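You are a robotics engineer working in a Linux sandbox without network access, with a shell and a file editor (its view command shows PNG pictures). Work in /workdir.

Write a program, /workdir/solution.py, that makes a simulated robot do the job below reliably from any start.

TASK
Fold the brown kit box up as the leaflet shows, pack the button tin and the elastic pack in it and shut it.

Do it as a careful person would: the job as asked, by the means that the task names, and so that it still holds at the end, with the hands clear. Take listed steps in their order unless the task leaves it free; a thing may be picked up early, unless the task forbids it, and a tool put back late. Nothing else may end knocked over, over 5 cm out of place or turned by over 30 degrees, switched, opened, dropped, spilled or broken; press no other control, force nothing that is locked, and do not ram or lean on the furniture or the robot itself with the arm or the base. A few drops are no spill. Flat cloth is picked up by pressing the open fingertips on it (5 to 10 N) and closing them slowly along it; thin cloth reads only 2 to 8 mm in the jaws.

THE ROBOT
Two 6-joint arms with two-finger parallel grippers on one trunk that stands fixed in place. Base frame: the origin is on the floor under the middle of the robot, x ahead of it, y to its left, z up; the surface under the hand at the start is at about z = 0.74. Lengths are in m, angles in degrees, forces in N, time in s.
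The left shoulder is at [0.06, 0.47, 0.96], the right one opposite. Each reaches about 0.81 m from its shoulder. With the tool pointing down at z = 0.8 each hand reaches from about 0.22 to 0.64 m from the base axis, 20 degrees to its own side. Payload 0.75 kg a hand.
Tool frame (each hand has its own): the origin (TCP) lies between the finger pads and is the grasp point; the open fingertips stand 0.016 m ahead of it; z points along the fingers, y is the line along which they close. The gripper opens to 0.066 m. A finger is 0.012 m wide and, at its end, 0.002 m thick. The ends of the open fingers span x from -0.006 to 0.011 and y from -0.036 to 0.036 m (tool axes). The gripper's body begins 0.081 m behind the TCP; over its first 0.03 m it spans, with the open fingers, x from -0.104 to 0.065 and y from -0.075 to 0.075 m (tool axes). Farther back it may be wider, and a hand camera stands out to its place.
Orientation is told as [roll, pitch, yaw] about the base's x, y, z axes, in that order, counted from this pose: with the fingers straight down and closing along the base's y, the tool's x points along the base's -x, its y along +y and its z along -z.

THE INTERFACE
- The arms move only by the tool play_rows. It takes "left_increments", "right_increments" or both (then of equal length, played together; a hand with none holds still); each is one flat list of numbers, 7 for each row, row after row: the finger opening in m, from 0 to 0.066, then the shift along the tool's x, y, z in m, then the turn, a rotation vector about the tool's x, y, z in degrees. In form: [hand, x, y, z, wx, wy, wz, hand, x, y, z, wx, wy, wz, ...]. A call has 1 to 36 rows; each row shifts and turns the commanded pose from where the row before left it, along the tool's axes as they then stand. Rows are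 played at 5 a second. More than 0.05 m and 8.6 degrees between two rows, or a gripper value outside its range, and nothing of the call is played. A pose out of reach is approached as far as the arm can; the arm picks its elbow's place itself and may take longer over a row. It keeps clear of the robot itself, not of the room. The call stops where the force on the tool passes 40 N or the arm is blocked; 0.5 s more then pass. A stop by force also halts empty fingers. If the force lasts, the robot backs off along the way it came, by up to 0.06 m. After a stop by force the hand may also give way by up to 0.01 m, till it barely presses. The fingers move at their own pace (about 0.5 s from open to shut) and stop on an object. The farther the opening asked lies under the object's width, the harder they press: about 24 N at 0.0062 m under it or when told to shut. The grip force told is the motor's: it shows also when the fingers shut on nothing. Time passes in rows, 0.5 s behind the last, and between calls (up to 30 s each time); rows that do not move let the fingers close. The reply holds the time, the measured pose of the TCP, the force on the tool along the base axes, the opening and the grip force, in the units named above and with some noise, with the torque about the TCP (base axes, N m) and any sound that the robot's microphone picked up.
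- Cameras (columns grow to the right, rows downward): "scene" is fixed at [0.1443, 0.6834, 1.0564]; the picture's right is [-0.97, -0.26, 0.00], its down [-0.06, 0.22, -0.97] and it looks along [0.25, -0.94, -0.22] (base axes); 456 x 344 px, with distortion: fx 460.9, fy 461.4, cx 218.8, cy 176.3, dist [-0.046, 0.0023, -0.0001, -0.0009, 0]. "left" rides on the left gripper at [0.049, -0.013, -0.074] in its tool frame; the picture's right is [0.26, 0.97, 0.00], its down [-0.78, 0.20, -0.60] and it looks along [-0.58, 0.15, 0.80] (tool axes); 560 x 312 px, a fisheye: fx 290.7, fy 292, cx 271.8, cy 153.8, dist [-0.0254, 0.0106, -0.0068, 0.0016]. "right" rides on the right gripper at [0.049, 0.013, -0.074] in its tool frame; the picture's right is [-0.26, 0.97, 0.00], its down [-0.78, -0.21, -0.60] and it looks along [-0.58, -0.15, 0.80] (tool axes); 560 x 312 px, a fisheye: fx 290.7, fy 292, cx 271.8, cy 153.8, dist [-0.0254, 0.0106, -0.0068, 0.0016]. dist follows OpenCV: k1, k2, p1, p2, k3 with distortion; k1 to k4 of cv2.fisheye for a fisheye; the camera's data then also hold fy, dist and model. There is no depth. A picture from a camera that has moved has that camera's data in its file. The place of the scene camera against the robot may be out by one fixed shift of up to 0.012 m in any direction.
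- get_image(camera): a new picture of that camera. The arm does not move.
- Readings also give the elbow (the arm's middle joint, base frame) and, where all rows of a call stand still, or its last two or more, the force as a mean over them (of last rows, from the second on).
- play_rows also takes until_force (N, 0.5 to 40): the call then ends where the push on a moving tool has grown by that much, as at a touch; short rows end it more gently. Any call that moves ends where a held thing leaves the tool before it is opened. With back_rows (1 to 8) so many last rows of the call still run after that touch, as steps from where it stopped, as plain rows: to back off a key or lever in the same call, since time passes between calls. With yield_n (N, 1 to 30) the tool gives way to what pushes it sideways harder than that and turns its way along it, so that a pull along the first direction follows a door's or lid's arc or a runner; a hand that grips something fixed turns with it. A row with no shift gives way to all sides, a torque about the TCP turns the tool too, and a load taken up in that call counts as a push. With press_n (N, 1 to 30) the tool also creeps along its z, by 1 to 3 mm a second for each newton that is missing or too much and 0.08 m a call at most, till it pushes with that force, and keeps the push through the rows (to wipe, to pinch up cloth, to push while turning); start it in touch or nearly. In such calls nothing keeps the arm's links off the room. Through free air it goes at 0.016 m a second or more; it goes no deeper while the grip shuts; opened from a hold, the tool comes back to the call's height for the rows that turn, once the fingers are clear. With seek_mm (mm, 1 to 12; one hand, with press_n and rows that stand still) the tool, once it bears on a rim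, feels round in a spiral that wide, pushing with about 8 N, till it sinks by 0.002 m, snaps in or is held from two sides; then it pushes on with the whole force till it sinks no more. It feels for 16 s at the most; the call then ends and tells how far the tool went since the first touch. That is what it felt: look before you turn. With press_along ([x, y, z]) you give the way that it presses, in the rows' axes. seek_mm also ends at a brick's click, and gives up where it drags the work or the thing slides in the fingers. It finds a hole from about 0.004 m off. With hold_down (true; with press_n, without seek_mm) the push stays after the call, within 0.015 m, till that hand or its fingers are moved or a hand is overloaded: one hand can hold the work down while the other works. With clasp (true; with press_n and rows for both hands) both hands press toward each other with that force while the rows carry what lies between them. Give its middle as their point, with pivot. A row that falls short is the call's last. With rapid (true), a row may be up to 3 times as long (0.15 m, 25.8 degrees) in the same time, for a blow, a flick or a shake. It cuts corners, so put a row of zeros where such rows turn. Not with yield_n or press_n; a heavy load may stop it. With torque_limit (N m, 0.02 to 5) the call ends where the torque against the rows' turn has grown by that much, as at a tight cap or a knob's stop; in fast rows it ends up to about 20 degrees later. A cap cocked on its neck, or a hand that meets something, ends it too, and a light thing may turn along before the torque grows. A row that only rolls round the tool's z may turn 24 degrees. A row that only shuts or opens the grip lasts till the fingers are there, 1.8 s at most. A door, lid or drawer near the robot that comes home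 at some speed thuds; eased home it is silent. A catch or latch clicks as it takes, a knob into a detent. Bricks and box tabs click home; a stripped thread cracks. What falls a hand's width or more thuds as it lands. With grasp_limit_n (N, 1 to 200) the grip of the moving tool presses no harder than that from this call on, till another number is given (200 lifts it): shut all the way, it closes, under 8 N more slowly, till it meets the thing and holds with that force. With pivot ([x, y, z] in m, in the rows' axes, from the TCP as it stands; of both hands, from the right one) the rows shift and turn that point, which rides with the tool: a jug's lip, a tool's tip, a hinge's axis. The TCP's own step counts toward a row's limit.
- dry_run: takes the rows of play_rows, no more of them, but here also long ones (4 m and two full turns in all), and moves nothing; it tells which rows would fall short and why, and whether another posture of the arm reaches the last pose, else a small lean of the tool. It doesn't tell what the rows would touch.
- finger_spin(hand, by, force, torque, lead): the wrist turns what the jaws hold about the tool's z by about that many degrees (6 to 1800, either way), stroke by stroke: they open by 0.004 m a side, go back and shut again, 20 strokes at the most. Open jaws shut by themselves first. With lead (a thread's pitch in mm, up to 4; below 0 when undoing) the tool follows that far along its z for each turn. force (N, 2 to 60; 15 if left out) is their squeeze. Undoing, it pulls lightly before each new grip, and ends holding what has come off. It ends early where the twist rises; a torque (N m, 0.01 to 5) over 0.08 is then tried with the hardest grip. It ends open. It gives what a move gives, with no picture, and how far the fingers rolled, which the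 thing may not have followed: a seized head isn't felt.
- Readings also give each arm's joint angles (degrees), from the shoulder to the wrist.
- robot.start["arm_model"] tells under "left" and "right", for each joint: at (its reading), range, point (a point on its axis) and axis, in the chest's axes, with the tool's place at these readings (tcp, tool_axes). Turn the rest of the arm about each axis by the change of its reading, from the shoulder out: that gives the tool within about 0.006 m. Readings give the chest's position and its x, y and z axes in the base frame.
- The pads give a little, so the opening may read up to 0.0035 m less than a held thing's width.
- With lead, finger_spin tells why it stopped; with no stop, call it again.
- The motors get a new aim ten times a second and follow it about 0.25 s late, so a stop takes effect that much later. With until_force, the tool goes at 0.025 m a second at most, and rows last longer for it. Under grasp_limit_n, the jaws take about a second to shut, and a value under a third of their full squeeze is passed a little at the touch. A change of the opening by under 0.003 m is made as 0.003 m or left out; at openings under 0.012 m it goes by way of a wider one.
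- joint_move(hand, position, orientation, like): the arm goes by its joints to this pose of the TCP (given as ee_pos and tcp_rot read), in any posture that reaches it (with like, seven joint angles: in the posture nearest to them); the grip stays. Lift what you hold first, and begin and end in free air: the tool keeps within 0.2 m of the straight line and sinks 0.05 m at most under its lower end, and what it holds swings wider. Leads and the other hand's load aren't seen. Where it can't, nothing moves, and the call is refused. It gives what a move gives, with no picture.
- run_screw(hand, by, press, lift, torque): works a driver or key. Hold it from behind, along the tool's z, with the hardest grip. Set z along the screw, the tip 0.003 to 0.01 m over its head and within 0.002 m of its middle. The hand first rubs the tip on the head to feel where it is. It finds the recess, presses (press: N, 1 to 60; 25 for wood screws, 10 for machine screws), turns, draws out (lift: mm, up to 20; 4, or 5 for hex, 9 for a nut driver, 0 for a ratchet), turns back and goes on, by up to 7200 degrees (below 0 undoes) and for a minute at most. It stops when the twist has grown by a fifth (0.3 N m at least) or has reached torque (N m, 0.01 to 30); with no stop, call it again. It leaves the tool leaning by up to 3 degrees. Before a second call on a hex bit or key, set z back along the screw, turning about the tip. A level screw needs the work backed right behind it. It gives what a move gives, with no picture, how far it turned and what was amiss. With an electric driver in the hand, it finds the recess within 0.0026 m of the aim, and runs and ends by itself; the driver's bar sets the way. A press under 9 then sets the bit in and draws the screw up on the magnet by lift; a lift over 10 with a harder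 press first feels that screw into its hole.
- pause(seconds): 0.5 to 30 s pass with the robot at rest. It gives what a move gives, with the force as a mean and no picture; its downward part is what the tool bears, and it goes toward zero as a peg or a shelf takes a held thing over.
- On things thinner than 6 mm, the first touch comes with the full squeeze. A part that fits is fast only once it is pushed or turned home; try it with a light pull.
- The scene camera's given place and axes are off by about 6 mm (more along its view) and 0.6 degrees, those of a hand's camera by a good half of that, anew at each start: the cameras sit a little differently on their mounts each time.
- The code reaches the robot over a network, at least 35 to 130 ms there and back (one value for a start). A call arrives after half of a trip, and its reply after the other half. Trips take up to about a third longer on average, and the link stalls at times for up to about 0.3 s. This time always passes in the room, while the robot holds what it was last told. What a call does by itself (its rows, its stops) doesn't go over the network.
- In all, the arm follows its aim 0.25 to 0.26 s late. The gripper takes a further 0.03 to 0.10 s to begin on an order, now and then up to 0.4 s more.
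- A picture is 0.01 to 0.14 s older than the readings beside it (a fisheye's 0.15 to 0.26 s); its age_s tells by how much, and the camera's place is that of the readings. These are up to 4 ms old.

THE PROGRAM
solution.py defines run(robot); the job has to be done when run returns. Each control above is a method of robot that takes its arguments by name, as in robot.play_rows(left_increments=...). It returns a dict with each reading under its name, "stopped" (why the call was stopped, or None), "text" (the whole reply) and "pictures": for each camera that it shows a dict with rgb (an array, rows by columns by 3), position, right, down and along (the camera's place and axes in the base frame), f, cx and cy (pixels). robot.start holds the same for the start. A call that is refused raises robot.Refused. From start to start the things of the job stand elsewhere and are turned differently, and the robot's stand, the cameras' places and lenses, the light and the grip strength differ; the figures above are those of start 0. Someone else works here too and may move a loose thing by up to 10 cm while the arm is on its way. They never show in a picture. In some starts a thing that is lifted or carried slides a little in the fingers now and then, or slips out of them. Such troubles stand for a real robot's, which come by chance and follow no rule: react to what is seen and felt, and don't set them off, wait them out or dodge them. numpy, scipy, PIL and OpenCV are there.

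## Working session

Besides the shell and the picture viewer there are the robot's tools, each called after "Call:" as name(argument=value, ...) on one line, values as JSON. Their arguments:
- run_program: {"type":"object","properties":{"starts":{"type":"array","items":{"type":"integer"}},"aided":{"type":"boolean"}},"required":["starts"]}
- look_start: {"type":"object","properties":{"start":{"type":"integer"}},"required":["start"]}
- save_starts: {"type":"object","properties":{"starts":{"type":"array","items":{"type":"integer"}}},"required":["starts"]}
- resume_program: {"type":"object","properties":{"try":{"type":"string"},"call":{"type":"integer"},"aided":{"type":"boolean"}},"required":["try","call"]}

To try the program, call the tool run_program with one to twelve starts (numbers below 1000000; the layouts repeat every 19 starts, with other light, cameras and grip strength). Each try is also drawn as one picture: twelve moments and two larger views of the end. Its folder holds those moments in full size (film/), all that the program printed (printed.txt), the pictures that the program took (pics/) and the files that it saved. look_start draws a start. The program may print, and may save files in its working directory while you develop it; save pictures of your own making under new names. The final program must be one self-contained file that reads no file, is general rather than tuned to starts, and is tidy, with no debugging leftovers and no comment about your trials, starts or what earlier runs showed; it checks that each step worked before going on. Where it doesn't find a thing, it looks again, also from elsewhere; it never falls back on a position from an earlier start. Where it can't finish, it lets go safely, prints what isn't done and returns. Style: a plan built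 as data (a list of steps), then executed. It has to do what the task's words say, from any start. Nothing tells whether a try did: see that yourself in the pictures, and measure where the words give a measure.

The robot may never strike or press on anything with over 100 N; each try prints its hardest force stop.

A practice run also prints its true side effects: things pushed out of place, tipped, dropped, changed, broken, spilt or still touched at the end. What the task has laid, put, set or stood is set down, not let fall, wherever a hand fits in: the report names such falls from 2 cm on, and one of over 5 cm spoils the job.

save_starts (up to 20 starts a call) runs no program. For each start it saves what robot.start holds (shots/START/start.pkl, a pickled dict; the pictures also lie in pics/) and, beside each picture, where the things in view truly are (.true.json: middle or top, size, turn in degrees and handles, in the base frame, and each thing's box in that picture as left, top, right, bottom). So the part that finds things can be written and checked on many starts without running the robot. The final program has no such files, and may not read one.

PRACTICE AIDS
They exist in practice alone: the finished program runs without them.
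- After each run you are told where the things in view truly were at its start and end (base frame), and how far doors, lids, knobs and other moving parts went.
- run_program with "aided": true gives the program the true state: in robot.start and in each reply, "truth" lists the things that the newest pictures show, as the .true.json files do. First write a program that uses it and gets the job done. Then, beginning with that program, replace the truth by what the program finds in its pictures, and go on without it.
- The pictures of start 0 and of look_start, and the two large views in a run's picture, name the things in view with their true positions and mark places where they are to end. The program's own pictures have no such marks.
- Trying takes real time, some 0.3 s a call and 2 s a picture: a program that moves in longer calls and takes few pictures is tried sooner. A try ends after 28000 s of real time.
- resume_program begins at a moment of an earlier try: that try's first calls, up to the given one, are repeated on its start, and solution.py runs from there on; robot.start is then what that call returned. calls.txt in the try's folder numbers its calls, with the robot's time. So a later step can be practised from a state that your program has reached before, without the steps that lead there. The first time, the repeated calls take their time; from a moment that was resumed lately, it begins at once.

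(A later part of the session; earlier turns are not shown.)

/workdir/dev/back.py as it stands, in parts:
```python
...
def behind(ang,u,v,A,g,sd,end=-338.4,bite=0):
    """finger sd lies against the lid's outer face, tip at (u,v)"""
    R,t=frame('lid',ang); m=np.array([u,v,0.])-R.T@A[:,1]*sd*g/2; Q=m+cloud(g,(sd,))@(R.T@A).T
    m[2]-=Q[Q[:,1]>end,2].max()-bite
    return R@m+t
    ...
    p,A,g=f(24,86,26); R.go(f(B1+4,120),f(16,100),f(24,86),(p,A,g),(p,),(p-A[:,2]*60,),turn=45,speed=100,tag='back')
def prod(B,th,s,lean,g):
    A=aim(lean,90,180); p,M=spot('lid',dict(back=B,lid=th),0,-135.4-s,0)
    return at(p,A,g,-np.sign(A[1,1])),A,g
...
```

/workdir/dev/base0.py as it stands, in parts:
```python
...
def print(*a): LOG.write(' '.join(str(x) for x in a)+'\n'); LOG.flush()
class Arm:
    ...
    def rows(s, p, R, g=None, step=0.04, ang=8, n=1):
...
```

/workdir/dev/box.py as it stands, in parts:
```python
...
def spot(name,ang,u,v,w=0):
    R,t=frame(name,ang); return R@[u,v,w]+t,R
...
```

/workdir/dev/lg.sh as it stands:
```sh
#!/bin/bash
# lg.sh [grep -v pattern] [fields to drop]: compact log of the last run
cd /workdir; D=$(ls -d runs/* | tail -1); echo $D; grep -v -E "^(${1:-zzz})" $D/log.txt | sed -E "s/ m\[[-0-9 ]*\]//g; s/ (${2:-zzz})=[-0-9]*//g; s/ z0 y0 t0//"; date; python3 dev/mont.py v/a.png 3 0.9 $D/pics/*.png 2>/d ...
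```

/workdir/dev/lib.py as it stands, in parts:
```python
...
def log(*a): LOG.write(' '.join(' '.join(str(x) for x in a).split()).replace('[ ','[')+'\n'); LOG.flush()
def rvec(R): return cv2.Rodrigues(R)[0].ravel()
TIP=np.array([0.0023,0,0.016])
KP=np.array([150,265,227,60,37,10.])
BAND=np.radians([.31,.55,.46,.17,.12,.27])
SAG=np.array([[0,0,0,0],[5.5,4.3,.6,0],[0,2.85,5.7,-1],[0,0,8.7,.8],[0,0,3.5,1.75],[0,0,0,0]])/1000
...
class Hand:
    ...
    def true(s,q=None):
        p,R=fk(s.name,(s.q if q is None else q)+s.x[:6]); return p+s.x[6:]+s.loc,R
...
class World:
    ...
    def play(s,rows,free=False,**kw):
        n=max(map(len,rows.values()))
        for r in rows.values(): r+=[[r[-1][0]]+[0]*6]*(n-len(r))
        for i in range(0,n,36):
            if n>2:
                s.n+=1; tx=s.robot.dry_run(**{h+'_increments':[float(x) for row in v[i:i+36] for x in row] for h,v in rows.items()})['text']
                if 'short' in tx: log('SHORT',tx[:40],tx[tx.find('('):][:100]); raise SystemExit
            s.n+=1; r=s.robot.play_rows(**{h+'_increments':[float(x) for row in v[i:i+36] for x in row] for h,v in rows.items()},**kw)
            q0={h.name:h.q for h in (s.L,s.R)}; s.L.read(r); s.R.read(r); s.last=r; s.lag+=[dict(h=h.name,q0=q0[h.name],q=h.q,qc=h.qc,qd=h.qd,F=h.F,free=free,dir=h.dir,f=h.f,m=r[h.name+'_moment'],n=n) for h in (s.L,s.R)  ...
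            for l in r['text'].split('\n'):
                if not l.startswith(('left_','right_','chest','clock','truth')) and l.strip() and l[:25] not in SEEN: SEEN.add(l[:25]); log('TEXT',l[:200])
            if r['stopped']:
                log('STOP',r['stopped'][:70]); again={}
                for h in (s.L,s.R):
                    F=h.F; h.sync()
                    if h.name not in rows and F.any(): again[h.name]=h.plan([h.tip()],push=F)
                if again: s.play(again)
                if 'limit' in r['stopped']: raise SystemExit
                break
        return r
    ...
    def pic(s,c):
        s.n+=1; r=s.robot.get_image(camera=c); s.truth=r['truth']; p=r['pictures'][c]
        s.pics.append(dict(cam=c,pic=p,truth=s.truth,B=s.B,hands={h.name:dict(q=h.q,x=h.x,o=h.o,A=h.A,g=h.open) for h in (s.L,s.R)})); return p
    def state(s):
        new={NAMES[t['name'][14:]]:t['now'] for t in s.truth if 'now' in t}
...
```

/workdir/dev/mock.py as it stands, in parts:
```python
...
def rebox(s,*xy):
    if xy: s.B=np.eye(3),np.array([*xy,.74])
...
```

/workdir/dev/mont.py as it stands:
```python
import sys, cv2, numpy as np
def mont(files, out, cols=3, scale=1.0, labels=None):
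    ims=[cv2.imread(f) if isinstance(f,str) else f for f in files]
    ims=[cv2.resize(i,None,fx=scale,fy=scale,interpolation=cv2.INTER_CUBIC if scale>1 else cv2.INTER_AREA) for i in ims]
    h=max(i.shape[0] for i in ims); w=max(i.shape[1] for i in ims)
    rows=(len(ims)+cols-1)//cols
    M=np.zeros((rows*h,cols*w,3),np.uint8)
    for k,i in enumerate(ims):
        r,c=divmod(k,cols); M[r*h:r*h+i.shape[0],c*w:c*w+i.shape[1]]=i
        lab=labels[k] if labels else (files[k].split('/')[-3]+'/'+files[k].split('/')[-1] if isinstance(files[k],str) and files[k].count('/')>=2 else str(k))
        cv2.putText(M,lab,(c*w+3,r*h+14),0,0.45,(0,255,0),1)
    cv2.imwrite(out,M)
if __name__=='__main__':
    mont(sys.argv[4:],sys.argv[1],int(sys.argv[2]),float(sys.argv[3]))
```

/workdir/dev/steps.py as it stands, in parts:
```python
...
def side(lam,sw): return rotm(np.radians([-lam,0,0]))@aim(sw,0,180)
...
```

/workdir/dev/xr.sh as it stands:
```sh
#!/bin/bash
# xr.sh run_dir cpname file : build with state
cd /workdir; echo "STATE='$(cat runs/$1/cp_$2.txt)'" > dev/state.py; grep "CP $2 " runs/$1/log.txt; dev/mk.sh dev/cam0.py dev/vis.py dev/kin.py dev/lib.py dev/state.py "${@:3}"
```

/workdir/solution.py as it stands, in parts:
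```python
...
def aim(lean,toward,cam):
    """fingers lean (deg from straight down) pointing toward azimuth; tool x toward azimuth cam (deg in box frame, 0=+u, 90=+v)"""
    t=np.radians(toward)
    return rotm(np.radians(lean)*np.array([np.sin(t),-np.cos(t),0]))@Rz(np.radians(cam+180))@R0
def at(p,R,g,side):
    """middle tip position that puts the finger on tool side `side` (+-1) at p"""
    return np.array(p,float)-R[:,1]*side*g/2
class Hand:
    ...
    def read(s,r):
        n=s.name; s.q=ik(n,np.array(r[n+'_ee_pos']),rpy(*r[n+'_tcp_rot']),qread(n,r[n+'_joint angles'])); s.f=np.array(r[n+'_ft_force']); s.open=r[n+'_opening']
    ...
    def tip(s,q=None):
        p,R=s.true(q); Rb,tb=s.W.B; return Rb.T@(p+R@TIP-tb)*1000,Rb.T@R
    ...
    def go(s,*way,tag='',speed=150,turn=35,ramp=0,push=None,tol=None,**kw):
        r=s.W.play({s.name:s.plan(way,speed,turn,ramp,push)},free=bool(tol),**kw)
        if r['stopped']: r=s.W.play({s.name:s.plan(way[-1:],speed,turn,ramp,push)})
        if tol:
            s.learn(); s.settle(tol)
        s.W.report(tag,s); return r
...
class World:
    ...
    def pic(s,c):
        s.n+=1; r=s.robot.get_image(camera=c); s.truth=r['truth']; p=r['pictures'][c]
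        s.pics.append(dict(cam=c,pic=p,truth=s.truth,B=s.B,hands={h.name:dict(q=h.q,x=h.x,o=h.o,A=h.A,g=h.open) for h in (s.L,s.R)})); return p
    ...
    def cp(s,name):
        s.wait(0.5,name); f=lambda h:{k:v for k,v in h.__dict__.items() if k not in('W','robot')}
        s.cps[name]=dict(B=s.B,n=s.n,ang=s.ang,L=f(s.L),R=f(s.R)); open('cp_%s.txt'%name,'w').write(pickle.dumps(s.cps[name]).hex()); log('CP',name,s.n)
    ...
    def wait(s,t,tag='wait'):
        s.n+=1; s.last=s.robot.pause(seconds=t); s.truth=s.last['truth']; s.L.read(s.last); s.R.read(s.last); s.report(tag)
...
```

Call:
resume_program(try="068_start6", call=352, aided=true)

```text
start 6: the program ran to its end; ended at 558 s after 36 calls; force stops 1, the hardest at 40 N; side effects: kit box lid is still touched; picture: runs/069_start6/film.png
truly, at the start (base frame, m): brown kit box middle [0.377, -0.12, 0.741], turned 161.0 degrees; button tin middle [0.428, 0.218, 0.755], turned 29.0 degrees; brown kit box inside top [0.377, -0.122, 0.743], turned 161.0 degrees; elastic pack middle [0.393, 0.294, 0.755], turned 20.0 degrees; notions tray middle [0.411, 0.256, 0.746], turned 25.0 degrees; brown kit box right side middle [0.262, -0.082, 0.741], turned to 0.0 degrees (shut 90.0, open 0.0); brown kit box front wall middle [0.412, -0.015, 0.741], turned to -0.0 degrees (shut 90.0, open 0.0); brown kit box right front ear middle [0.298, 0.025, 0.741], turned to -0.0 degrees (shut 90.0, open 0.0); brown kit box wall top middle [0.421, 0.011, 0.741], turned to -0.0 degrees (shut 90.0, open 0.0); brown kit box back wall middle [0.342, -0.226, 0.741], turned to -0.0 degrees (shut 90.0, open 0.0); brown kit box inner wall middle [0.43, 0.037, 0.741], turned to -0.0 degrees (shut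 90.0, open 0.0); brown kit box right back ear middle [0.227, -0.187, 0.741], turned to 0.0 degrees (shut 90.0, open 0.0); brown kit box left side middle [0.492, -0.159, 0.741], turned to 0.0 degrees (shut 90.0, open 0.0); brown kit box left front ear middle [0.528, -0.052, 0.741], turned to -0.0 degrees (shut 90.0, open 0.0); brown kit box left back ear middle [0.457, -0.264, 0.741], turned to 0.0 degrees (shut 90.0, open 0.0); brown kit box lid middle [0.308, -0.326, 0.741], turned to -0.0 degrees (shut 90.0, open 0.0)
truly, at the end (base frame, m): brown kit box middle [0.372, -0.095, 0.741], turned 178.0 degrees; button tin middle [0.428, 0.218, 0.755], turned 29.0 degrees; brown kit box inside top [0.372, -0.097, 0.743], turned 178.0 degrees; elastic pack middle [0.393, 0.294, 0.755], turned 20.0 degrees; brown kit box front wall middle [0.374, -0.008, 0.766], turned to 89.4 degrees (shut 90.0, open 0.0); brown kit box inner wall middle [0.374, -0.016, 0.766], turned to 89.5 degrees (shut 90.0, open 0.0); brown kit box wall top middle [0.374, -0.012, 0.791], turned to 89.7 degrees (shut 90.0, open 0.0); brown kit box lid middle [0.371, -0.124, 0.849], turned to 43.6 degrees (shut 90.0, open 0.0); brown kit box right front ear middle [0.307, -0.01, 0.766], turned to 89.6 degrees (shut 90.0, open 0.0); brown kit box lid flap middle [0.373, -0.049, 0.899], turned to 68.8 degrees (shut 90.0, open 0.0); brown kit box left lid wing middle [0.465, -0.111, 0.838], turned to 85.9 degrees (shut 90.0, open 0.0); brown kit box right lid wing middle [0.279, -0.106, 0.838], turned to 87.1 degrees (shut 90.0, open 0.0); brown kit box back wall middle [0.37, -0.182, 0.766], turned to 90.7 degrees (shut 90.0, open 0.0); brown kit box right side middle [0.276, -0.093, 0.766], turned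 to 90.1 degrees (shut 90.0, open 0.0); brown kit box left side middle [0.469, -0.098, 0.766], turned to 89.4 degrees (shut 90.0, open 0.0); brown kit box left back ear middle [0.44, -0.176, 0.766], turned to 99.5 degrees (shut 90.0, open 0.0)
truly, parts that move: brown kit box right side turns from 90 (shut) to 0 (open) degrees: 0 at the start, 0 to 90.2 on the way, 90.1 at the end; brown kit box front wall turns from 90 (shut) to 0 (open) degrees: -0 at the start, -0 to 90.4 on the way, 89.4 at the end; brown kit box right front ear turns from 90 (shut) to 0 (open) degrees: -0 at the start, -0 to 89.9 on the way, 89.6 at the end; brown kit box wall top turns from 90 (shut) to 0 (open) degrees: -0 at the start, -0 to 91.1 on the way, 89.7 at the end; brown kit box back wall turns from 90 (shut) to 0 (open) degrees: -0 at the start, -0 to 90.7 on the way, 90.7 at the end; brown kit box inner wall turns from 90 (shut) to 0 (open) degrees: -0 at the start, -0 to 89.8 on the way, 89.5 at the end; brown kit box right back ear turns from 90 (shut) to 0 (open) degrees: 0 at the start, 0 to 95.1 on the way, 94.7 at the end; brown kit box left side turns from 90 (shut) to 0 (open) degrees: 0 at the start, 0 to 89.4 on the way, 89.4 at the end
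```

```bash
cd /workdir; dev/lg.sh 'TEXT .*joints' '(F|I|T|feL|feR|sL|sR|beL|beR)'
```

```text
runs/069_start6
shut r[-19 -279 116] e[-1 1 0] f[2 -2 4] box 0 0 B=33 Fl=-5 Lid=-2 wL=86 wR=87
0.0019
a8 r[-19 -292 28] e[-1 -4 1] f[-7 -5 4] box -0 -1 B=6 Fl=126 Lid=-1 wL=86 wR=87
top r[-19 -290 25] e[-1 -4 2] f[-5 -4 5] box -0 -1 B=6 Fl=142 wL=86 wR=87
wait box 1 -0 B=5 Fl=142 wL=86 wR=87
back r[-19 -255 157] e[-1 -1 0] f[0 0 -5] box 1 -0 B=15 Fl=85 wL=86 wR=87
fl box 0 0 B=15 Fl=85 wL=86 wR=87
CP fl 366
under r[-3 -260 58] e[-3 -1 1] f[-2 -1 3] box 0 0 B=14 Fl=85 Lid=-1 wL=86 wR=87
B90 r[0 -73 216] e[0 0 -1] f[-2 -2 -4] box 0 0 z1 y0 t0 B=84 Fl=85 Lid=8 wL=86 wR=87
t26 r[-1 -16 193] e[-1 -1 -2] f[-6 -3 1] box 0 0 z1 y0 t0 B=91 Fl=85 Lid=25 wL=86 wR=87
hook l[-10 99 24] e[0 4 -7] f[6 -8 -5] box 1 34 z1 y1 t0 B=86 Fl=85 Lid=17 wL=86 wR=87
t54 r[3 14 132] e[3 0 7] f[-8 -10 10] box 5 36 B=91 Fl=83 Lid=39 wL=86 wR=87
t54 box 5 36 B=91 Fl=83 Lid=39 wL=86 wR=87
CP t54 383
t62 r[12 20 128] e[12 -4 17] f[-10 -17 22] box 14 37 z0 y-1 t0 B=91 Fl=76 Lid=42 wL=86 wR=87
t68 r[19 23 125] e[19 -6 26] f[-12 -22 28] box 21 36 z0 y-3 t0 B=91 Fl=69 Lid=45 wL=86 wR=87
TEXT stops so far: 1, the hardest at 40 N
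TEXT stopped in row 2 (right hand): the force on the tool passed its limit at 40 N (the readings are from after the stop); the commanded pose is now the measured one
STOP stopped in row 2 (right hand): the force on the tool passed its limit
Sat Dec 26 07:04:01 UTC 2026
```

```bash
cd /workdir
python3 - <<'E'
s=open('dev/back.py').read()
a=s.index('def prod')
s=s[:a]+'''def prod(B,th,s,lean):
    A=aim(lean,90,180); ang=dict(back=B,lid=th); return behind(ang,0,-135.4-s,A,0,-1 if A[1,1]<0 else 1,end=-298.1),A,0
def hook(w,lean,g=20,v=89.5): A=side(lean,15-.5*lean); return at((-10,v,w),A,g,1),A,g
def close(W,B0):
    L,R=W.L,W.R; p,A,g=prod(B0-5,0,140,68)
    R.go((p+[0,-60,80],A,g)); R.go((p+[0,-50,5],),(p,),speed=100,tag='under')
    R.go(*[prod(B,0,np.interp(B,[20,60,90],[140,130,100]),68) for B in np.linspace(B0+4,90,8)],speed=100,tag='B90')
    R.go(prod(90,12,85,66),prod(90,26,72,60),speed=60,tag='t26'); W.pic('scene')
    t,A=L.tip(); L.go((t,A),push=(0,0,0)); L.go(hook(14,0,12),hook(15,0),hook(23,15),hook(34,30),ramp=40,speed=60,tag='hook'); W.pic('scene')
    R.go(prod(90,36,72,55),prod(90,46,72,48),prod(90,54,72,42),speed=50,tag='t54'); W.cp('t54')
def tuck(W):
    L,R=W.L,W.R
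    for th in (62,68,73,77,81): R.go(prod(90,th,72,42-(th-54)*.4),speed=50,tag='t%d'%th)
    W.pic('scene'); W.pic('left'); L.go(hook(46,30,20,95),hook(80,32,20,115),hook(110,35,20,180),speed=80,tag='out')
    R.go(prod(90,86,72,30),tag='t86'); R.go(prod(90,90,72,30),tag='t90')
    for f in (8,16): R.go(prod(90,90,72,30),push=(0,0,-f),tag='f%d'%f)
    W.pic('scene'); W.cp('shut'); R.go(prod(90,90,72,30),push=(0,0,0))
    for th in (84,76,50): R.go(prod(90,th,72,30),speed=30,tag='up')
    W.wait(5); W.pic('scene')
'''
open('dev/back.py','w').write(s)
E
cat > dev/e17.py <<'E'
def run(robot):
    W=World(robot); L,R=W.L,W.R; W.rebox(); B=lambda:min(45,W.ang['B']+W.ang['Lid']*.75)
    close(W,B()); tuck(W)
E
dev/xr.sh 069_start6 fl dev/box.py dev/steps.py dev/back.py dev/e17.py; python3 dev/mock.py | tail -c 900; cd /tmp; python3 - <<'E'
exec(open('/workdir/solution.py').read())
for a in ((10,0,140,68),(30,0,138,68),(60,0,130,68),(90,26,72,60),(90,90,72,30)): print(prod(*a)[0],prod(*a)[1][:,1])
print(hook(34,30))
E
```

```text
CP fl 366
under r q4 70..88 D<0.393 low-18 5s q5<75; B90 r q4 69..80 D<0.361 low-2 4s q5<73; hook l q4 37..72 D<0.579 low91 3s q5<73; mock ok
[   0.  -275.5   17.6] [0.  0.4 0.9]
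[   0.  -252.5   87.7] [0.  0.4 0.9]
[   0.  -178.7  154.8] [0.  0.4 0.9]
[  0.  -56.5 115.7] [0.  0.5 0.9]
[  0.  -14.6  51.8] [0.  0.9 0.5]
(array([-10. ,  80.8,  39. ]), array([[-1. ,  0. ,  0. ],
       [ 0. ,  0.9, -0.5],
       [-0. , -0.5, -0.9]]), 20)
```

```bash
cd /workdir; python3 - <<'E'
s=open('dev/back.py').read()
a=s.index('def prod'); b=s.index('def hook')
s=s[:a]+'''def prod(B,th,s,lean,g=0):
    A=aim(lean,90,180); p,M=spot('lid',dict(back=B,lid=th),0,-135.4-s,0)
    return at(p,A,g,-np.sign(A[1,1])),A,g
'''+s[b:]
a=s.index('def close'); b=s.index("    t,A=L.tip(); L.go((t,A),push")
s=s[:a]+'''def close(W,B0):
    L,R=W.L,W.R; p,A,g=prod(B0-6,0,138,66,64)
    R.go((p-A[:,2]*70+[0,0,60],A,g)); R.go((p-A[:,2]*60,),(p,),speed=100,tag='under')
    R.go(*[prod(B,0,138,66,64) for B in np.linspace(B0+4,90,8)],speed=100,tag='B90')
    R.go(prod(90,12,135,72,64),prod(90,26,130,76,64),prod(90,26,100,74,30),prod(90,26,72,66),speed=70,ramp=50,tag='t26'); W.pic('scene')
'''+s[b:]
open('dev/back.py','w').write(s)
E
dev/xr.sh 069_start6 fl dev/box.py dev/steps.py dev/back.py dev/e17.py; python3 dev/mock.py | tail -c 900
```

```text
CP fl 366
hook l q4 37..72 D<0.579 low91 3s q5<73; mock ok
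```

Call:
resume_program(try="069_start6", call=366, aided=true)

```text
start 6: the program ran to its end; ended at 580 s after 46 calls; force stops 0; side effects: none; picture: runs/070_start6/film.png
truly, at the start (base frame, m): brown kit box middle [0.377, -0.12, 0.741], turned 161.0 degrees; button tin middle [0.428, 0.218, 0.755], turned 29.0 degrees; brown kit box inside top [0.377, -0.122, 0.743], turned 161.0 degrees; elastic pack middle [0.393, 0.294, 0.755], turned 20.0 degrees; notions tray middle [0.411, 0.256, 0.746], turned 25.0 degrees; brown kit box right side middle [0.262, -0.082, 0.741], turned to 0.0 degrees (shut 90.0, open 0.0); brown kit box front wall middle [0.412, -0.015, 0.741], turned to -0.0 degrees (shut 90.0, open 0.0); brown kit box right front ear middle [0.298, 0.025, 0.741], turned to -0.0 degrees (shut 90.0, open 0.0); brown kit box wall top middle [0.421, 0.011, 0.741], turned to -0.0 degrees (shut 90.0, open 0.0); brown kit box back wall middle [0.342, -0.226, 0.741], turned to -0.0 degrees (shut 90.0, open 0.0); brown kit box inner wall middle [0.43, 0.037, 0.741], turned to -0.0 degrees (shut 90.0, open 0.0); brown kit box right back ear middle [0.227, -0.187, 0.741], turned to 0.0 degrees (shut 90.0, open 0.0); brown kit box left side middle [0.492, -0.159, 0.741], turned to 0.0 degrees (shut 90.0, open 0.0); brown kit box left front ear middle [0.528, -0.052, 0.741], turned to -0.0 degrees (shut 90.0, open 0.0); brown kit box left back ear middle [0.457, -0.264, 0.741], turned to 0.0 degrees (shut 90.0, open 0.0); brown kit box lid middle [0.308, -0.326, 0.741], turned to -0.0 degrees (shut 90.0, open 0.0)
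truly, at the end (base frame, m): brown kit box middle [0.357, -0.123, 0.741], turned -177.0 degrees; button tin middle [0.428, 0.218, 0.755], turned 29.0 degrees; brown kit box inside top [0.357, -0.125, 0.743], turned -177.0 degrees; elastic pack middle [0.393, 0.294, 0.755], turned 20.0 degrees; brown kit box lid middle [0.357, -0.128, 0.787], turned to 91.8 degrees (shut 90.0, open 0.0); brown kit box back wall middle [0.362, -0.209, 0.766], turned to 90.5 degrees (shut 90.0, open 0.0); brown kit box right back ear middle [0.293, -0.208, 0.766], turned to 95.1 degrees (shut 90.0, open 0.0); brown kit box wall top middle [0.352, -0.04, 0.791], turned to 89.7 degrees (shut 90.0, open 0.0); brown kit box right lid wing middle [0.265, -0.131, 0.768], turned to 87.9 degrees (shut 90.0, open 0.0); brown kit box right side middle [0.261, -0.129, 0.766], turned to 90.1 degrees (shut 90.0, open 0.0); brown kit box front wall middle [0.352, -0.037, 0.766], turned to 89.4 degrees (shut 90.0, open 0.0); brown kit box inner wall middle [0.352, -0.044, 0.766], turned to 89.5 degrees (shut 90.0, open 0.0); brown kit box lid flap middle [0.353, -0.047, 0.764], turned to 88.5 degrees (shut 90.0, open 0.0); brown kit box left side middle [0.453, -0.118, 0.766], turned to 89.8 degrees (shut 90.0, open 0.0); brown kit box right front ear middle [0.285, -0.044, 0.766], turned to 89.6 degrees (shut 90.0, open 0.0); notions tray middle [0.411, 0.256, 0.746], turned 25.0 degrees
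truly, parts that move: brown kit box right side turns from 90 (shut) to 0 (open) degrees: 0 at the start, 0 to 90.2 on the way, 90.1 at the end; brown kit box front wall turns from 90 (shut) to 0 (open) degrees: -0 at the start, -0 to 90.4 on the way, 89.4 at the end; brown kit box right front ear turns from 90 (shut) to 0 (open) degrees: -0 at the start, -0 to 89.9 on the way, 89.6 at the end; brown kit box wall top turns from 90 (shut) to 0 (open) degrees: -0 at the start, -0 to 91.1 on the way, 89.7 at the end; brown kit box back wall turns from 90 (shut) to 0 (open) degrees: -0 at the start, -0 to 90.9 on the way, 90.5 at the end; brown kit box inner wall turns from 90 (shut) to 0 (open) degrees: -0 at the start, -0 to 89.7 on the way, 89.5 at the end; brown kit box right back ear turns from 90 (shut) to 0 (open) degrees: 0 at the start, 0 to 99.2 on the way, 95.1 at the end; brown kit box left side turns from 90 (shut) to 0 (open) degrees: 0 at the start, 0 to 89.8 on the way, 89.8 at the end
```

```bash
cd /workdir; dev/lg.sh 'TEXT .*joints' '(F|I|T|feL|feR|sL|sR|beL|beR)'
```

```text
runs/070_start6
under r[-2 -259 58] e[-2 -1 2] f[3 -1 1] box 0 0 B=14 Fl=85 Lid=-1 wL=86 wR=87
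B90 r[-1 -75 216] e[-1 0 -1] f[-8 -4 1] box 0 0 z1 y0 t0 B=84 Fl=85 Lid=8 wL=86 wR=87
t26 r[0 -59 114] e[0 -2 -2] f[-1 -1 3] box 0 0 z1 y0 t0 B=91 Fl=85 Lid=24 wL=86 wR=87
hook l[-9 86 30] e[1 5 -9] f[7 -11 -6] box 4 7 z0 y1 t0 B=91 Fl=85 Lid=20 wL=86 wR=87
t54 r[2 -33 94] e[2 -3 1] f[-3 -5 -2] box 5 7 z1 y1 t0 B=91 Fl=85 Lid=48 wL=86 wR=88
t54 box 5 7 z0 y1 t0 B=91 Fl=85 Lid=48 wL=86 wR=88
CP t54 383
t62 r[2 -26 86] e[2 -3 0] f[-4 -6 3] box 5 7 z0 y1 t0 B=91 Fl=85 Lid=57 wL=87 wR=88
t68 r[5 -24 85] e[5 -3 6] f[-7 -10 12] box 7 9 z0 y1 t0 B=91 Fl=85 Lid=57 wL=87 wR=88
t73 r[8 -21 84] e[8 -2 12] f[-8 -12 19] box 10 13 z0 y1 t0 B=91 Fl=87 Lid=58 wL=87 wR=88
t77 r[5 -18 71] e[5 -1 3] f[-4 -6 6] box 10 12 z0 y1 t0 B=91 Fl=106 Lid=70 wL=88 wR=88
t81 r[5 -17 71] e[5 -2 8] f[-7 -10 16] box 10 13 z0 y1 t0 B=91 Fl=106 Lid=70 wL=88 wR=88
out l[-11 172 111] e[-1 1 -4] f[7 -8 -3] box 9 14 z0 y1 t0 B=91 Fl=97 Lid=75 wL=88 wR=88
t86 r[2 -16 59] e[2 -1 3] f[-5 -4 5] box 9 14 z0 y1 t0 B=91 Fl=96 Lid=81 wL=88 wR=88
t90 r[2 -16 53] e[2 -1 1] f[-2 -2 5] box 9 14 z0 y1 t0 B=91 Fl=92 Lid=88 wL=88 wR=88
f8 r[2 -16 49] e[2 -1 -3] f[2 0 7] box 8 14 z0 y1 t0 B=91 Fl=89 Lid=91 wL=88 wR=88
f16 r[2 -16 49] e[2 -2 -3] f[2 0 14] box 8 14 z0 y1 t0 B=90 Fl=88 Lid=92 wL=88 wR=88
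shut box 8 14 z0 y1 t0 B=90 Fl=88 Lid=92 wL=88 wR=88
CP shut 404
up r[-1 -15 59] e[-1 0 -1] f[2 2 -5] box 7 14 z0 y1 t0 B=90 Fl=88 Lid=92 wL=88 wR=88
up r[0 -17 68] e[0 0 -1] f[7 6 -6] box 7 14 z0 y1 t0 B=90 Fl=88 Lid=92 wL=88 wR=88
up r[-2 -33 95] e[-2 -1 -3] f[7 5 -5] box 7 14 z0 y1 t0 B=90 Fl=88 Lid=92 wL=88 wR=88
wait box 7 14 z0 y1 t0 B=90 Fl=88 Lid=92 wL=88 wR=88
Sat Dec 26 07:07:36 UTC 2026
```

```bash
cd /workdir
cp dev/back.py dev/back_070.py; ls runs/070_start6/pics
```

```text
433_scene.json
433_scene.png
438_scene.json
438_scene.png
450_scene.json
450_scene.png
451_left.json
451_left.png
461_scene.json
461_scene.png
470_scene.json
470_scene.png
```

View /workdir/v/a.png

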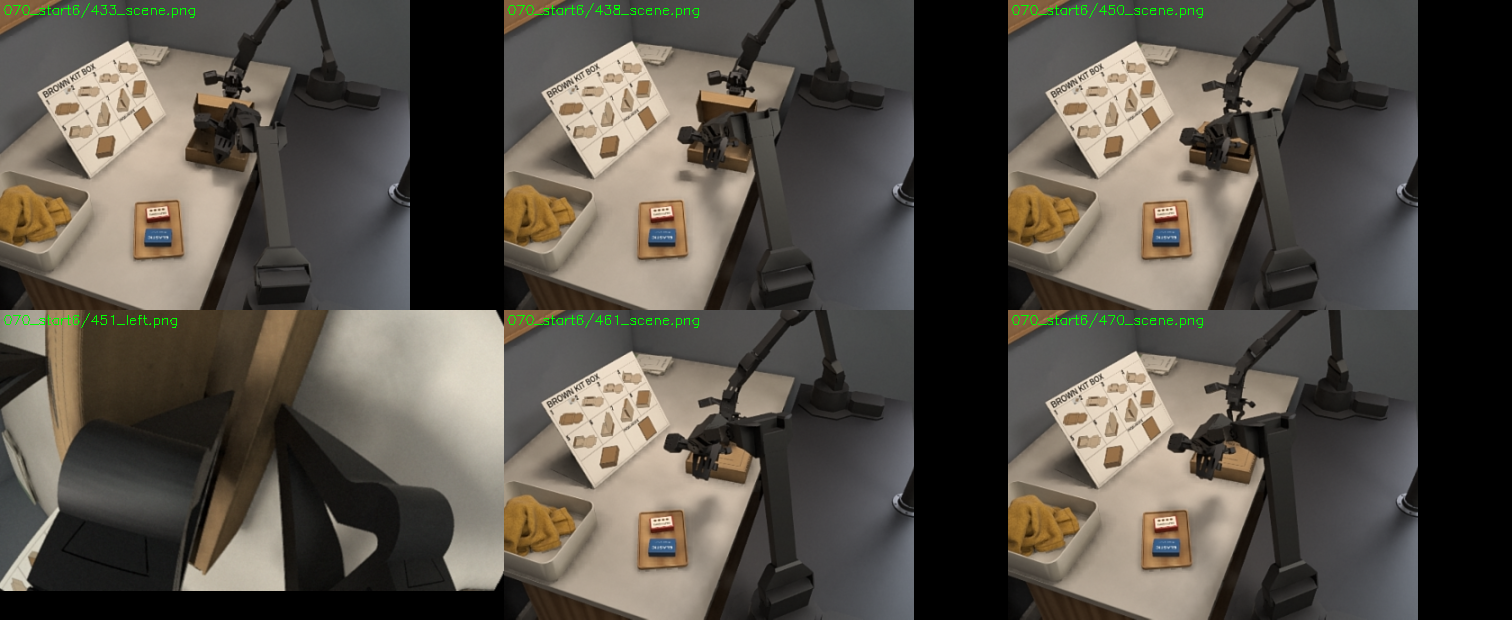

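```bash
cd /workdir; tail -22 runs/070_start6/calls.txt | cut -c1-160; python3 - <<'E'
import json
t=json.load(open('/workdir/shots/6/pics/000_scene.true.json')) if False else None
import glob
f=sorted(glob.glob('/workdir/shots/6/pics/*true.json'))[0]; t=json.load(open(f))
t=t if isinstance(t,list) else t.get('things',t)
for x in t: 
    if 'lid' in x['name'] or 'tin' in x['name'] or 'pack' in x['name'] or x['name']=='brown kit box': print(x)
E
```

```text
391 560.3 s play_rows
392 560.3 s get_image
393 560.4 s get_image
394 560.4 s dry_run
395 563.4 s play_rows
396 563.5 s dry_run
397 564.8 s play_rows
398 565.5 s play_rows
399 565.6 s dry_run
400 567.0 s play_rows
401 567.0 s dry_run
402 568.4 s play_rows
403 568.4 s get_image
404 569.5 s pause
405 569.5 s dry_run
406 570.9 s play_rows
407 571.8 s play_rows
408 572.8 s play_rows
409 572.8 s dry_run
410 574.6 s play_rows
411 580.1 s pause
412 580.2 s get_image
{'name': 'brown kit box', 'centre': [0.377, -0.12, 0.741], 'size': [0.193, 0.173, 0.003], 'yaw': 161.0, 'tilt': 0, 'foot_top_z': [0.74, 0.743], 'box': [-23, -121, 140, 95]}
{'name': 'button tin', 'centre': [0.428, 0.218, 0.755], 'size': [0.066, 0.044, 0.02], 'yaw': 29.0, 'tilt': 0, 'foot_top_z': [0.745, 0.765], 'box': [233, 39, 282, 97]}
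{'name': 'elastic pack', 'centre': [0.393, 0.294, 0.755], 'size': [0.07, 0.046, 0.02], 'yaw': 20.0, 'tilt': 0, 'foot_top_z': [0.745, 0.765], 'box': [306, 27, 350, 89]}
{'name': 'brown kit box lid', 'centre': [0.308, -0.326, 0.741], 'moves': 'turns', 'axis': [-0.95, 0.32, 0.0], 'pivot': [0.334, -0.249, 0.741], 'now': -0.0, 'shut_open': [90.0, 0.0], 'box': [-36, -96, 42, 39]}
```

```bash
cd /workdir; python3 dev/mont.py v/b.png 5 0.65 $(for i in $(seq 0 18); do ls shots/$i/pics/*scene.png; done); cat dev/cam0.py; sed -n 60,200p dev/vis.py; cat dev/mk.sh
```

```text
import numpy as np, cv2
def axes(c): return np.array([c['right'],c['down'],c['along']],float)
def proj_cam(c,Q):
    k=c['dist']
    if c['model']=='fisheye':
        r=np.hypot(Q[...,0],Q[...,1])+1e-12; th=np.arctan2(r,Q[...,2]); t2=th*th
        s=th*(1+t2*(k[0]+t2*(k[1]+t2*(k[2]+t2*k[3]))))/r
        x,y=Q[...,0]*s,Q[...,1]*s
    else:
        a,b=Q[...,0]/Q[...,2],Q[...,1]/Q[...,2]; r2=a*a+b*b; d=1+r2*(k[0]+r2*(k[1]+r2*k[4]))
        x=a*d+2*k[2]*a*b+k[3]*(r2+2*a*a); y=b*d+k[2]*(r2+2*b*b)+2*k[3]*a*b
    return np.stack([c['f']*x+c['cx'],c['fy']*y+c['cy']],-1)
def proj(c,P): return proj_cam(c,(np.asarray(P)-c['position'])@axes(c).T)
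def rays_cam(c,uv):
    uv=np.asarray(uv,float); K=np.array([[c['f'],0,c['cx']],[0,c['fy'],c['cy']],[0,0,1.]])
    f=cv2.fisheye.undistortPoints if c['model']=='fisheye' else cv2.undistortPoints
    n=f(uv.reshape(-1,1,2),K,np.array(c['dist'],float)).reshape(-1,2)
    d=np.c_[n,np.ones(len(n))]; return d/np.linalg.norm(d,axis=1,keepdims=True)
def on_plane(c,uv,z):
    d=rays_cam(c,uv)@axes(c); return c['position']+d*((z-c['position'][2])/d[:,2])[:,None]
def rect(c,o,yaw,ur,vr,res,z=0.743):
    u=np.arange(ur[0],ur[1],res); v=np.arange(vr[0],vr[1],res); V,U=np.meshgrid(v,u)
    a=np.radians(yaw); P=np.stack([o[0]+U*np.cos(a)-V*np.sin(a),o[1]+U*np.sin(a)+V*np.cos(a),np.full_like(U,z)],-1)
    uv=proj(c,P).astype(np.float32)
    return cv2.remap(c['rgb'],uv[...,0],uv[...,1],cv2.INTER_CUBIC)
        ok=(b>0.025*lev)&(a>0)&(e>0)&~bad[:,len(o)//2]
        tgt=uv+off[:,None]*n
        for it in range(3):
            u0=pr(x,X); res=((u0-tgt)*n).sum(1)[ok]
            J=np.stack([((pr(x+1e-5*e_,X)-u0)*n).sum(1)[ok]/1e-5 for e_ in np.eye(6)],1)
            w=1/(1+(res/max(0.5,r/5))**2); W0=np.repeat(1/np.array(prior)**2,3)*max(1,r*r/9)
            x=x-np.linalg.solve(J.T@(J*w[:,None])+np.diag(W0),J.T@(w*res)+W0*x)
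    if dbg is not None: dbg.update(uv=pr(x,X),ok=ok,res=res,X=X,dark=dark,al=al,lev=lev,N=N,scale=((pr(x,X+0.001*N)-pr(x,X))*n).sum(1),cov=np.linalg.inv(J.T@(J*w[:,None])+np.diag(W0)))
    return pose(x)+(int((np.abs(res)<1).sum()),np.median(np.abs(res)))
def box_pose(things):
    d={x['name']:x for x in things}; b=d['brown kit box']
    return rotm([0,0,np.radians(b['yaw']+180)]), np.array(b['centre'][:2]+[TABLE])

FING=[[(-2.6,0,16),(7.1,0,16)],[(-23.5,6.5,-42),(-2.6,0,16)],[(7.1,1.5,16),(14,13,-14)]]
def fit_fingers(c,o,A,g,FING=FING,dbg=None):
    """o,A nominal camera place and axes in tool frame -> refined"""
    X=[];T=[];ID=[]
    for s in (-1,1):
        for j,(a,b) in enumerate(FING):
            a=np.array(a)*[1,s,1]/1000+[0,s*g/2,0]; b=np.array(b)*[1,s,1]/1000+[0,s*g/2,0]
            t=np.linspace(.25,.75,8) if j==0 else np.linspace(.06,.94,20)
            X+=list(a+t[:,None]*(b-a)); T+=[(b-a)/np.linalg.norm(b-a)*s]*len(t); ID+=[(s,j,tt) for tt in t]
    X=np.array(X);T=np.array(T)
    G=cv2.GaussianBlur(c['rgb'][...,0].astype(np.float32),(0,0),0.7); H,W=G.shape
    x=np.zeros(6)
    def pr(x,X): return proj_cam(c,(X-o-x[:3])@(rotm(x[3:])@A).T)
    for r in (22,12,6,3,2):
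        uv=pr(x,X); tt=pr(x,X+0.001*T)-uv; tt/=np.linalg.norm(tt,axis=1,keepdims=True); n=np.c_[tt[:,1],-tt[:,0]]
        of=np.arange(-r-1,r+1.01,0.5); S=uv[:,None]+of[None,:,None]*n[:,None]
        prof=(grab(G,S)+grab(G,S+tt[:,None])+grab(G,S-tt[:,None]))/3
        d=prof[:,2:]-prof[:,:-2]; oo=of[1:-1]
        k=np.argmax(d/(prof[:,1:-1]+10)**(r>4)*np.exp(-0.5*(oo/r)**2),1).clip(1,len(oo)-2); i=np.arange(len(k))
        a,b,e=d[i,k-1],d[i,k],d[i,k+1]; off=oo[k]+0.25*np.clip((a-e)/np.minimum(a-2*b+e,-1e-6),-1,1)
        ok=(b>6)&(uv[:,1]<H-4); tgt=uv+off[:,None]*n
        for it in range(3):
            u0=pr(x,X); res=((u0-tgt)*n).sum(1)[ok]
            J=np.stack([((pr(x+1e-5*e_,X)-u0)*n).sum(1)[ok]/1e-5 for e_ in np.eye(6)],1)
            w=1/(1+(res/max(0.5,r/5))**2); W0=np.repeat(1/np.array([0.003,0.003])**2,3)
            x=x-np.linalg.solve(J.T@(J*w[:,None])+np.diag(W0),J.T@(w*res)+W0*x)
    if dbg is not None: dbg.update(uv=pr(x,X),res=res,ok=ok,ID=np.array(ID),x=x)
    return o+x[:3],rotm(x[3:])@A,int((np.abs(res)<0.7).sum())
#!/bin/bash
# concatenates files into solution.py, dropping local imports
cd /workdir; cat "$@" | grep -v -E '^from (cam0|vis|kin|lib|base0)[a-z0-9_]* import' > solution.py
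```

View /workdir/v/b.png

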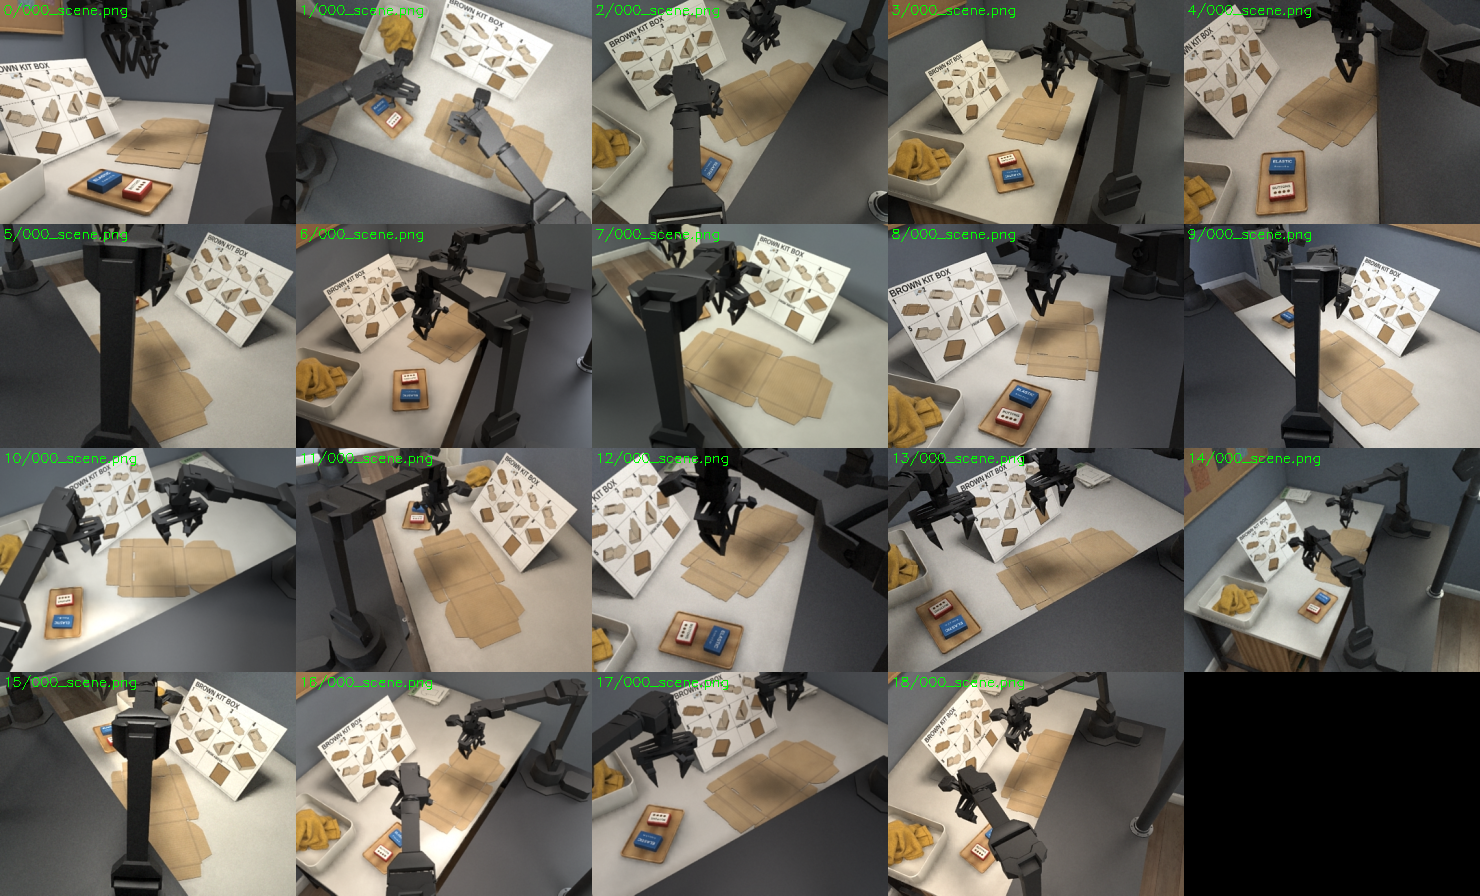

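```bash
cd /workdir; python3 - <<'E'
s=open('dev/back.py').read()
s=s.replace("L.go(hook(14,0,12),hook(15,0),hook(23,15),hook(34,30),ramp=40,speed=60,tag='hook'); W.pic('scene')","L.go(hook(14,0,12),hook(15,0),hook(21,20,22),ramp=40,speed=60,tag='h20'); L.go(hook(30,40,24),speed=60,tol=2.5,tag='hook')")
a=s.index('def tuck')
s=s[:a]+'''def tuck(W):
    L,R=W.L,W.R
    for th in (62,68,73,77,81,84): R.go(prod(90,th,72,42-(th-54)*.4),speed=50,tag='t%d'%th)
    L.go(hook(42,40,24,100),hook(75,40,24,125),hook(110,35,20,180),speed=80,tag='out'); W.cp('tucked')
    for th in (84,87,90,92,95):
        R.go(prod(90,th,72,30),speed=20,tag='t%d'%th); R.go(prod(90,74,72,30),speed=30,tag='  up')
'''
open('dev/back.py','w').write(s)
s=open('dev/lib.py').read()
s=s.replace("tx=s.robot.dry_run(**{h+'_increments':[float(x) for row in v[i:i+36] for x in row] for h,v in rows.items()})['text']\n","tx=s.robot.dry_run(**{h+'_increments':[float(x) for row in v[i:i+36] for x in row] for h,v in rows.items()})['text']\n                if 'heard' in tx: log('DRY',tx[tx.find('heard'):][:40])\n")
s=s.replace("s.truth=r['truth']; p=r['pictures'][c]\n","s.truth=r['truth']; p=r['pictures'][c]\n        if 'heard' in r['text']: log('PIC heard')\n")
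open('dev/lib.py','w').write(s)
E
dev/xr.sh 069_start6 fl dev/box.py dev/steps.py dev/back.py dev/e17.py; python3 dev/mock.py | tail -c 900
```

```text
CP fl 366
h20 l q4 45..72 D<0.579 low91 3s q5<73; mock ok
```

Call:
resume_program(try="069_start6", call=366, aided=true)

```text
start 6: the program ran to its end; ended at 583 s after 50 calls; force stops 0; side effects: none; picture: runs/071_start6/film.png
truly, at the start (base frame, m): brown kit box middle [0.377, -0.12, 0.741], turned 161.0 degrees; button tin middle [0.428, 0.218, 0.755], turned 29.0 degrees; brown kit box inside top [0.377, -0.122, 0.743], turned 161.0 degrees; elastic pack middle [0.393, 0.294, 0.755], turned 20.0 degrees; notions tray middle [0.411, 0.256, 0.746], turned 25.0 degrees; brown kit box right side middle [0.262, -0.082, 0.741], turned to 0.0 degrees (shut 90.0, open 0.0); brown kit box front wall middle [0.412, -0.015, 0.741], turned to -0.0 degrees (shut 90.0, open 0.0); brown kit box right front ear middle [0.298, 0.025, 0.741], turned to -0.0 degrees (shut 90.0, open 0.0); brown kit box wall top middle [0.421, 0.011, 0.741], turned to -0.0 degrees (shut 90.0, open 0.0); brown kit box back wall middle [0.342, -0.226, 0.741], turned to -0.0 degrees (shut 90.0, open 0.0); brown kit box inner wall middle [0.43, 0.037, 0.741], turned to -0.0 degrees (shut 90.0, open 0.0); brown kit box right back ear middle [0.227, -0.187, 0.741], turned to 0.0 degrees (shut 90.0, open 0.0); brown kit box left side middle [0.492, -0.159, 0.741], turned to 0.0 degrees (shut 90.0, open 0.0); brown kit box left front ear middle [0.528, -0.052, 0.741], turned to -0.0 degrees (shut 90.0, open 0.0); brown kit box left back ear middle [0.457, -0.264, 0.741], turned to 0.0 degrees (shut 90.0, open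 0.0); brown kit box lid middle [0.308, -0.326, 0.741], turned to -0.0 degrees (shut 90.0, open 0.0)
truly, at the end (base frame, m): brown kit box middle [0.354, -0.124, 0.741], turned -177.0 degrees; button tin middle [0.428, 0.218, 0.755], turned 29.0 degrees; brown kit box inside top [0.354, -0.126, 0.743], turned -177.0 degrees; elastic pack middle [0.393, 0.294, 0.755], turned 20.0 degrees; brown kit box lid middle [0.354, -0.129, 0.787], turned to 92.4 degrees (shut 90.0, open 0.0); brown kit box back wall middle [0.359, -0.211, 0.766], turned to 89.9 degrees (shut 90.0, open 0.0); brown kit box right back ear middle [0.289, -0.209, 0.766], turned to 95.2 degrees (shut 90.0, open 0.0); brown kit box left back ear middle [0.428, -0.199, 0.766], turned to 100.1 degrees (shut 90.0, open 0.0); brown kit box right lid wing middle [0.261, -0.132, 0.768], turned to 87.9 degrees (shut 90.0, open 0.0); brown kit box right side middle [0.257, -0.13, 0.766], turned to 90.1 degrees (shut 90.0, open 0.0); brown kit box left lid wing middle [0.446, -0.122, 0.768], turned to 87.9 degrees (shut 90.0, open 0.0); brown kit box wall top middle [0.349, -0.041, 0.791], turned to 89.7 degrees (shut 90.0, open 0.0); brown kit box left side middle [0.45, -0.119, 0.766], turned to 89.9 degrees (shut 90.0, open 0.0); brown kit box lid flap middle [0.349, -0.048, 0.764], turned to 87.8 degrees (shut 90.0, open 0.0); brown kit box inner wall middle [0.349, -0.045, 0.766], turned to 89.5 degrees (shut 90.0, open 0.0); brown kit box front wall middle [0.349, -0.038, 0.766], turned to 89.4 degrees (shut 90.0, open 0.0)
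truly, parts that move: brown kit box right side turns from 90 (shut) to 0 (open) degrees: 0 at the start, 0 to 90.2 on the way, 90.1 at the end; brown kit box front wall turns from 90 (shut) to 0 (open) degrees: -0 at the start, -0 to 90.4 on the way, 89.4 at the end; brown kit box right front ear turns from 90 (shut) to 0 (open) degrees: -0 at the start, -0 to 89.9 on the way, 89.6 at the end; brown kit box wall top turns from 90 (shut) to 0 (open) degrees: -0 at the start, -0 to 91.1 on the way, 89.7 at the end; brown kit box back wall turns from 90 (shut) to 0 (open) degrees: -0 at the start, -0 to 90.9 on the way, 89.9 at the end; brown kit box inner wall turns from 90 (shut) to 0 (open) degrees: -0 at the start, -0 to 89.6 on the way, 89.5 at the end; brown kit box right back ear turns from 90 (shut) to 0 (open) degrees: 0 at the start, 0 to 99.6 on the way, 95.2 at the end; brown kit box left side turns from 90 (shut) to 0 (open) degrees: 0 at the start, 0 to 89.9 on the way, 89.9 at the end
```

```bash
cd /workdir; dev/lg.sh 'TEXT .*joints' '(F|I|T|feL|feR|sL|sR|beL|beR)'
```

```text
runs/071_start6
under r[-1 -260 58] e[-1 -1 2] f[2 -1 2] box 0 0 B=14 Fl=85 Lid=-1 wL=86 wR=87
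B90 r[-1 -75 216] e[-1 0 -1] f[-8 -2 0] box 0 0 z1 y0 t0 B=84 Fl=85 Lid=8 wL=86 wR=87
t26 r[0 -58 114] e[0 -2 -2] f[1 0 3] box 0 0 z1 y0 t0 B=91 Fl=85 Lid=25 wL=86 wR=87
h20 l[-11 82 18] e[-1 3 -6] f[6 -12 -5] box 0 1 B=91 Fl=85 Lid=24 wL=86 wR=87
hook l[-9 82 36] e[1 2 -1] f[6 -9 -5] box 0 2 B=91 Fl=85 Lid=23 wL=86 wR=87
t54 r[1 -33 93] e[1 -4 -1] f[-2 -3 -4] box 1 3 B=91 Fl=85 Lid=50 wL=87 wR=88
t54 box 1 4 B=91 Fl=85 Lid=50 wL=87 wR=88
CP t54 385
t62 r[2 -26 84] e[2 -2 -1] f[-7 -6 4] box 1 4 B=91 Fl=85 Lid=59 wL=87 wR=88
t68 r[3 -24 82] e[3 -3 3] f[-8 -8 8] box 3 5 B=91 Fl=85 Lid=62 wL=87 wR=88
t73 r[4 -20 75] e[4 -2 2] f[-6 -7 7] box 3 5 B=91 Fl=101 Lid=68 wL=88 wR=88
t77 r[4 -19 72] e[4 -2 4] f[-5 -8 7] box 3 5 B=91 Fl=106 Lid=71 wL=88 wR=88
t81 r[4 -17 69] e[4 -1 6] f[-6 -8 10] box 3 6 B=91 Fl=111 Lid=74 wL=88 wR=88
t84 r[5 -15 68] e[5 0 9] f[-8 -10 15] box 4 7 B=91 Fl=112 Lid=74 wL=88 wR=88
out l[-10 173 113] e[0 1 -2] f[7 -7 -5] box 3 11 z0 y1 t0 B=90 Fl=96 Lid=80 wL=88 wR=88
tucked box 3 11 z0 y1 t0 B=90 Fl=96 Lid=80 wL=88 wR=88
CP tucked 397
t84 r[4 -12 62] e[4 3 3] f[0 -1 5] box 3 11 z0 y1 t0 B=90 Fl=96 Lid=80 wL=88 wR=88
up r[-1 -18 70] e[-1 0 -1] f[6 5 -4] box 2 11 z0 y1 t0 B=90 Fl=96 Lid=80 wL=88 wR=88
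t87 r[-1 -16 55] e[-1 -2 0] f[-7 -6 6] box 3 12 z0 y1 t0 B=91 Fl=94 Lid=86 wL=88 wR=88
up r[-1 -18 69] e[-1 -1 -2] f[6 6 -6] box 3 12 z0 y1 t0 B=90 Fl=94 Lid=86 wL=88 wR=88
t90 r[-2 -16 51] e[-2 -2 -1] f[-6 -5 6] box 3 12 z0 y1 t0 B=91 Fl=90 Lid=90 wL=88 wR=88
up r[-2 -18 68] e[-2 -1 -3] f[5 4 -6] box 3 12 z0 y1 t0 B=90 Fl=90 Lid=90 wL=88 wR=88
t92 r[-2 -17 49] e[-2 -2 0] f[-8 -7 9] box 3 12 z0 y1 t0 B=91 Fl=89 Lid=92 wL=88 wR=88
up r[-4 -20 67] e[-4 -2 -4] f[0 2 -5] box 3 12 z0 y1 t0 B=89 Fl=89 Lid=91 wL=88 wR=88
t95 r[-1 -16 49] e[-1 -1 3] f[-5 -6 12] box 4 13 z0 y1 t0 B=91 Fl=89 Lid=92 wL=88 wR=88
up r[-4 -21 68] e[-4 -3 -4] f[-2 0 -6] box 4 13 z0 y1 t0 B=90 Fl=88 Lid=92 wL=88 wR=88
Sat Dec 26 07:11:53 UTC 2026
```

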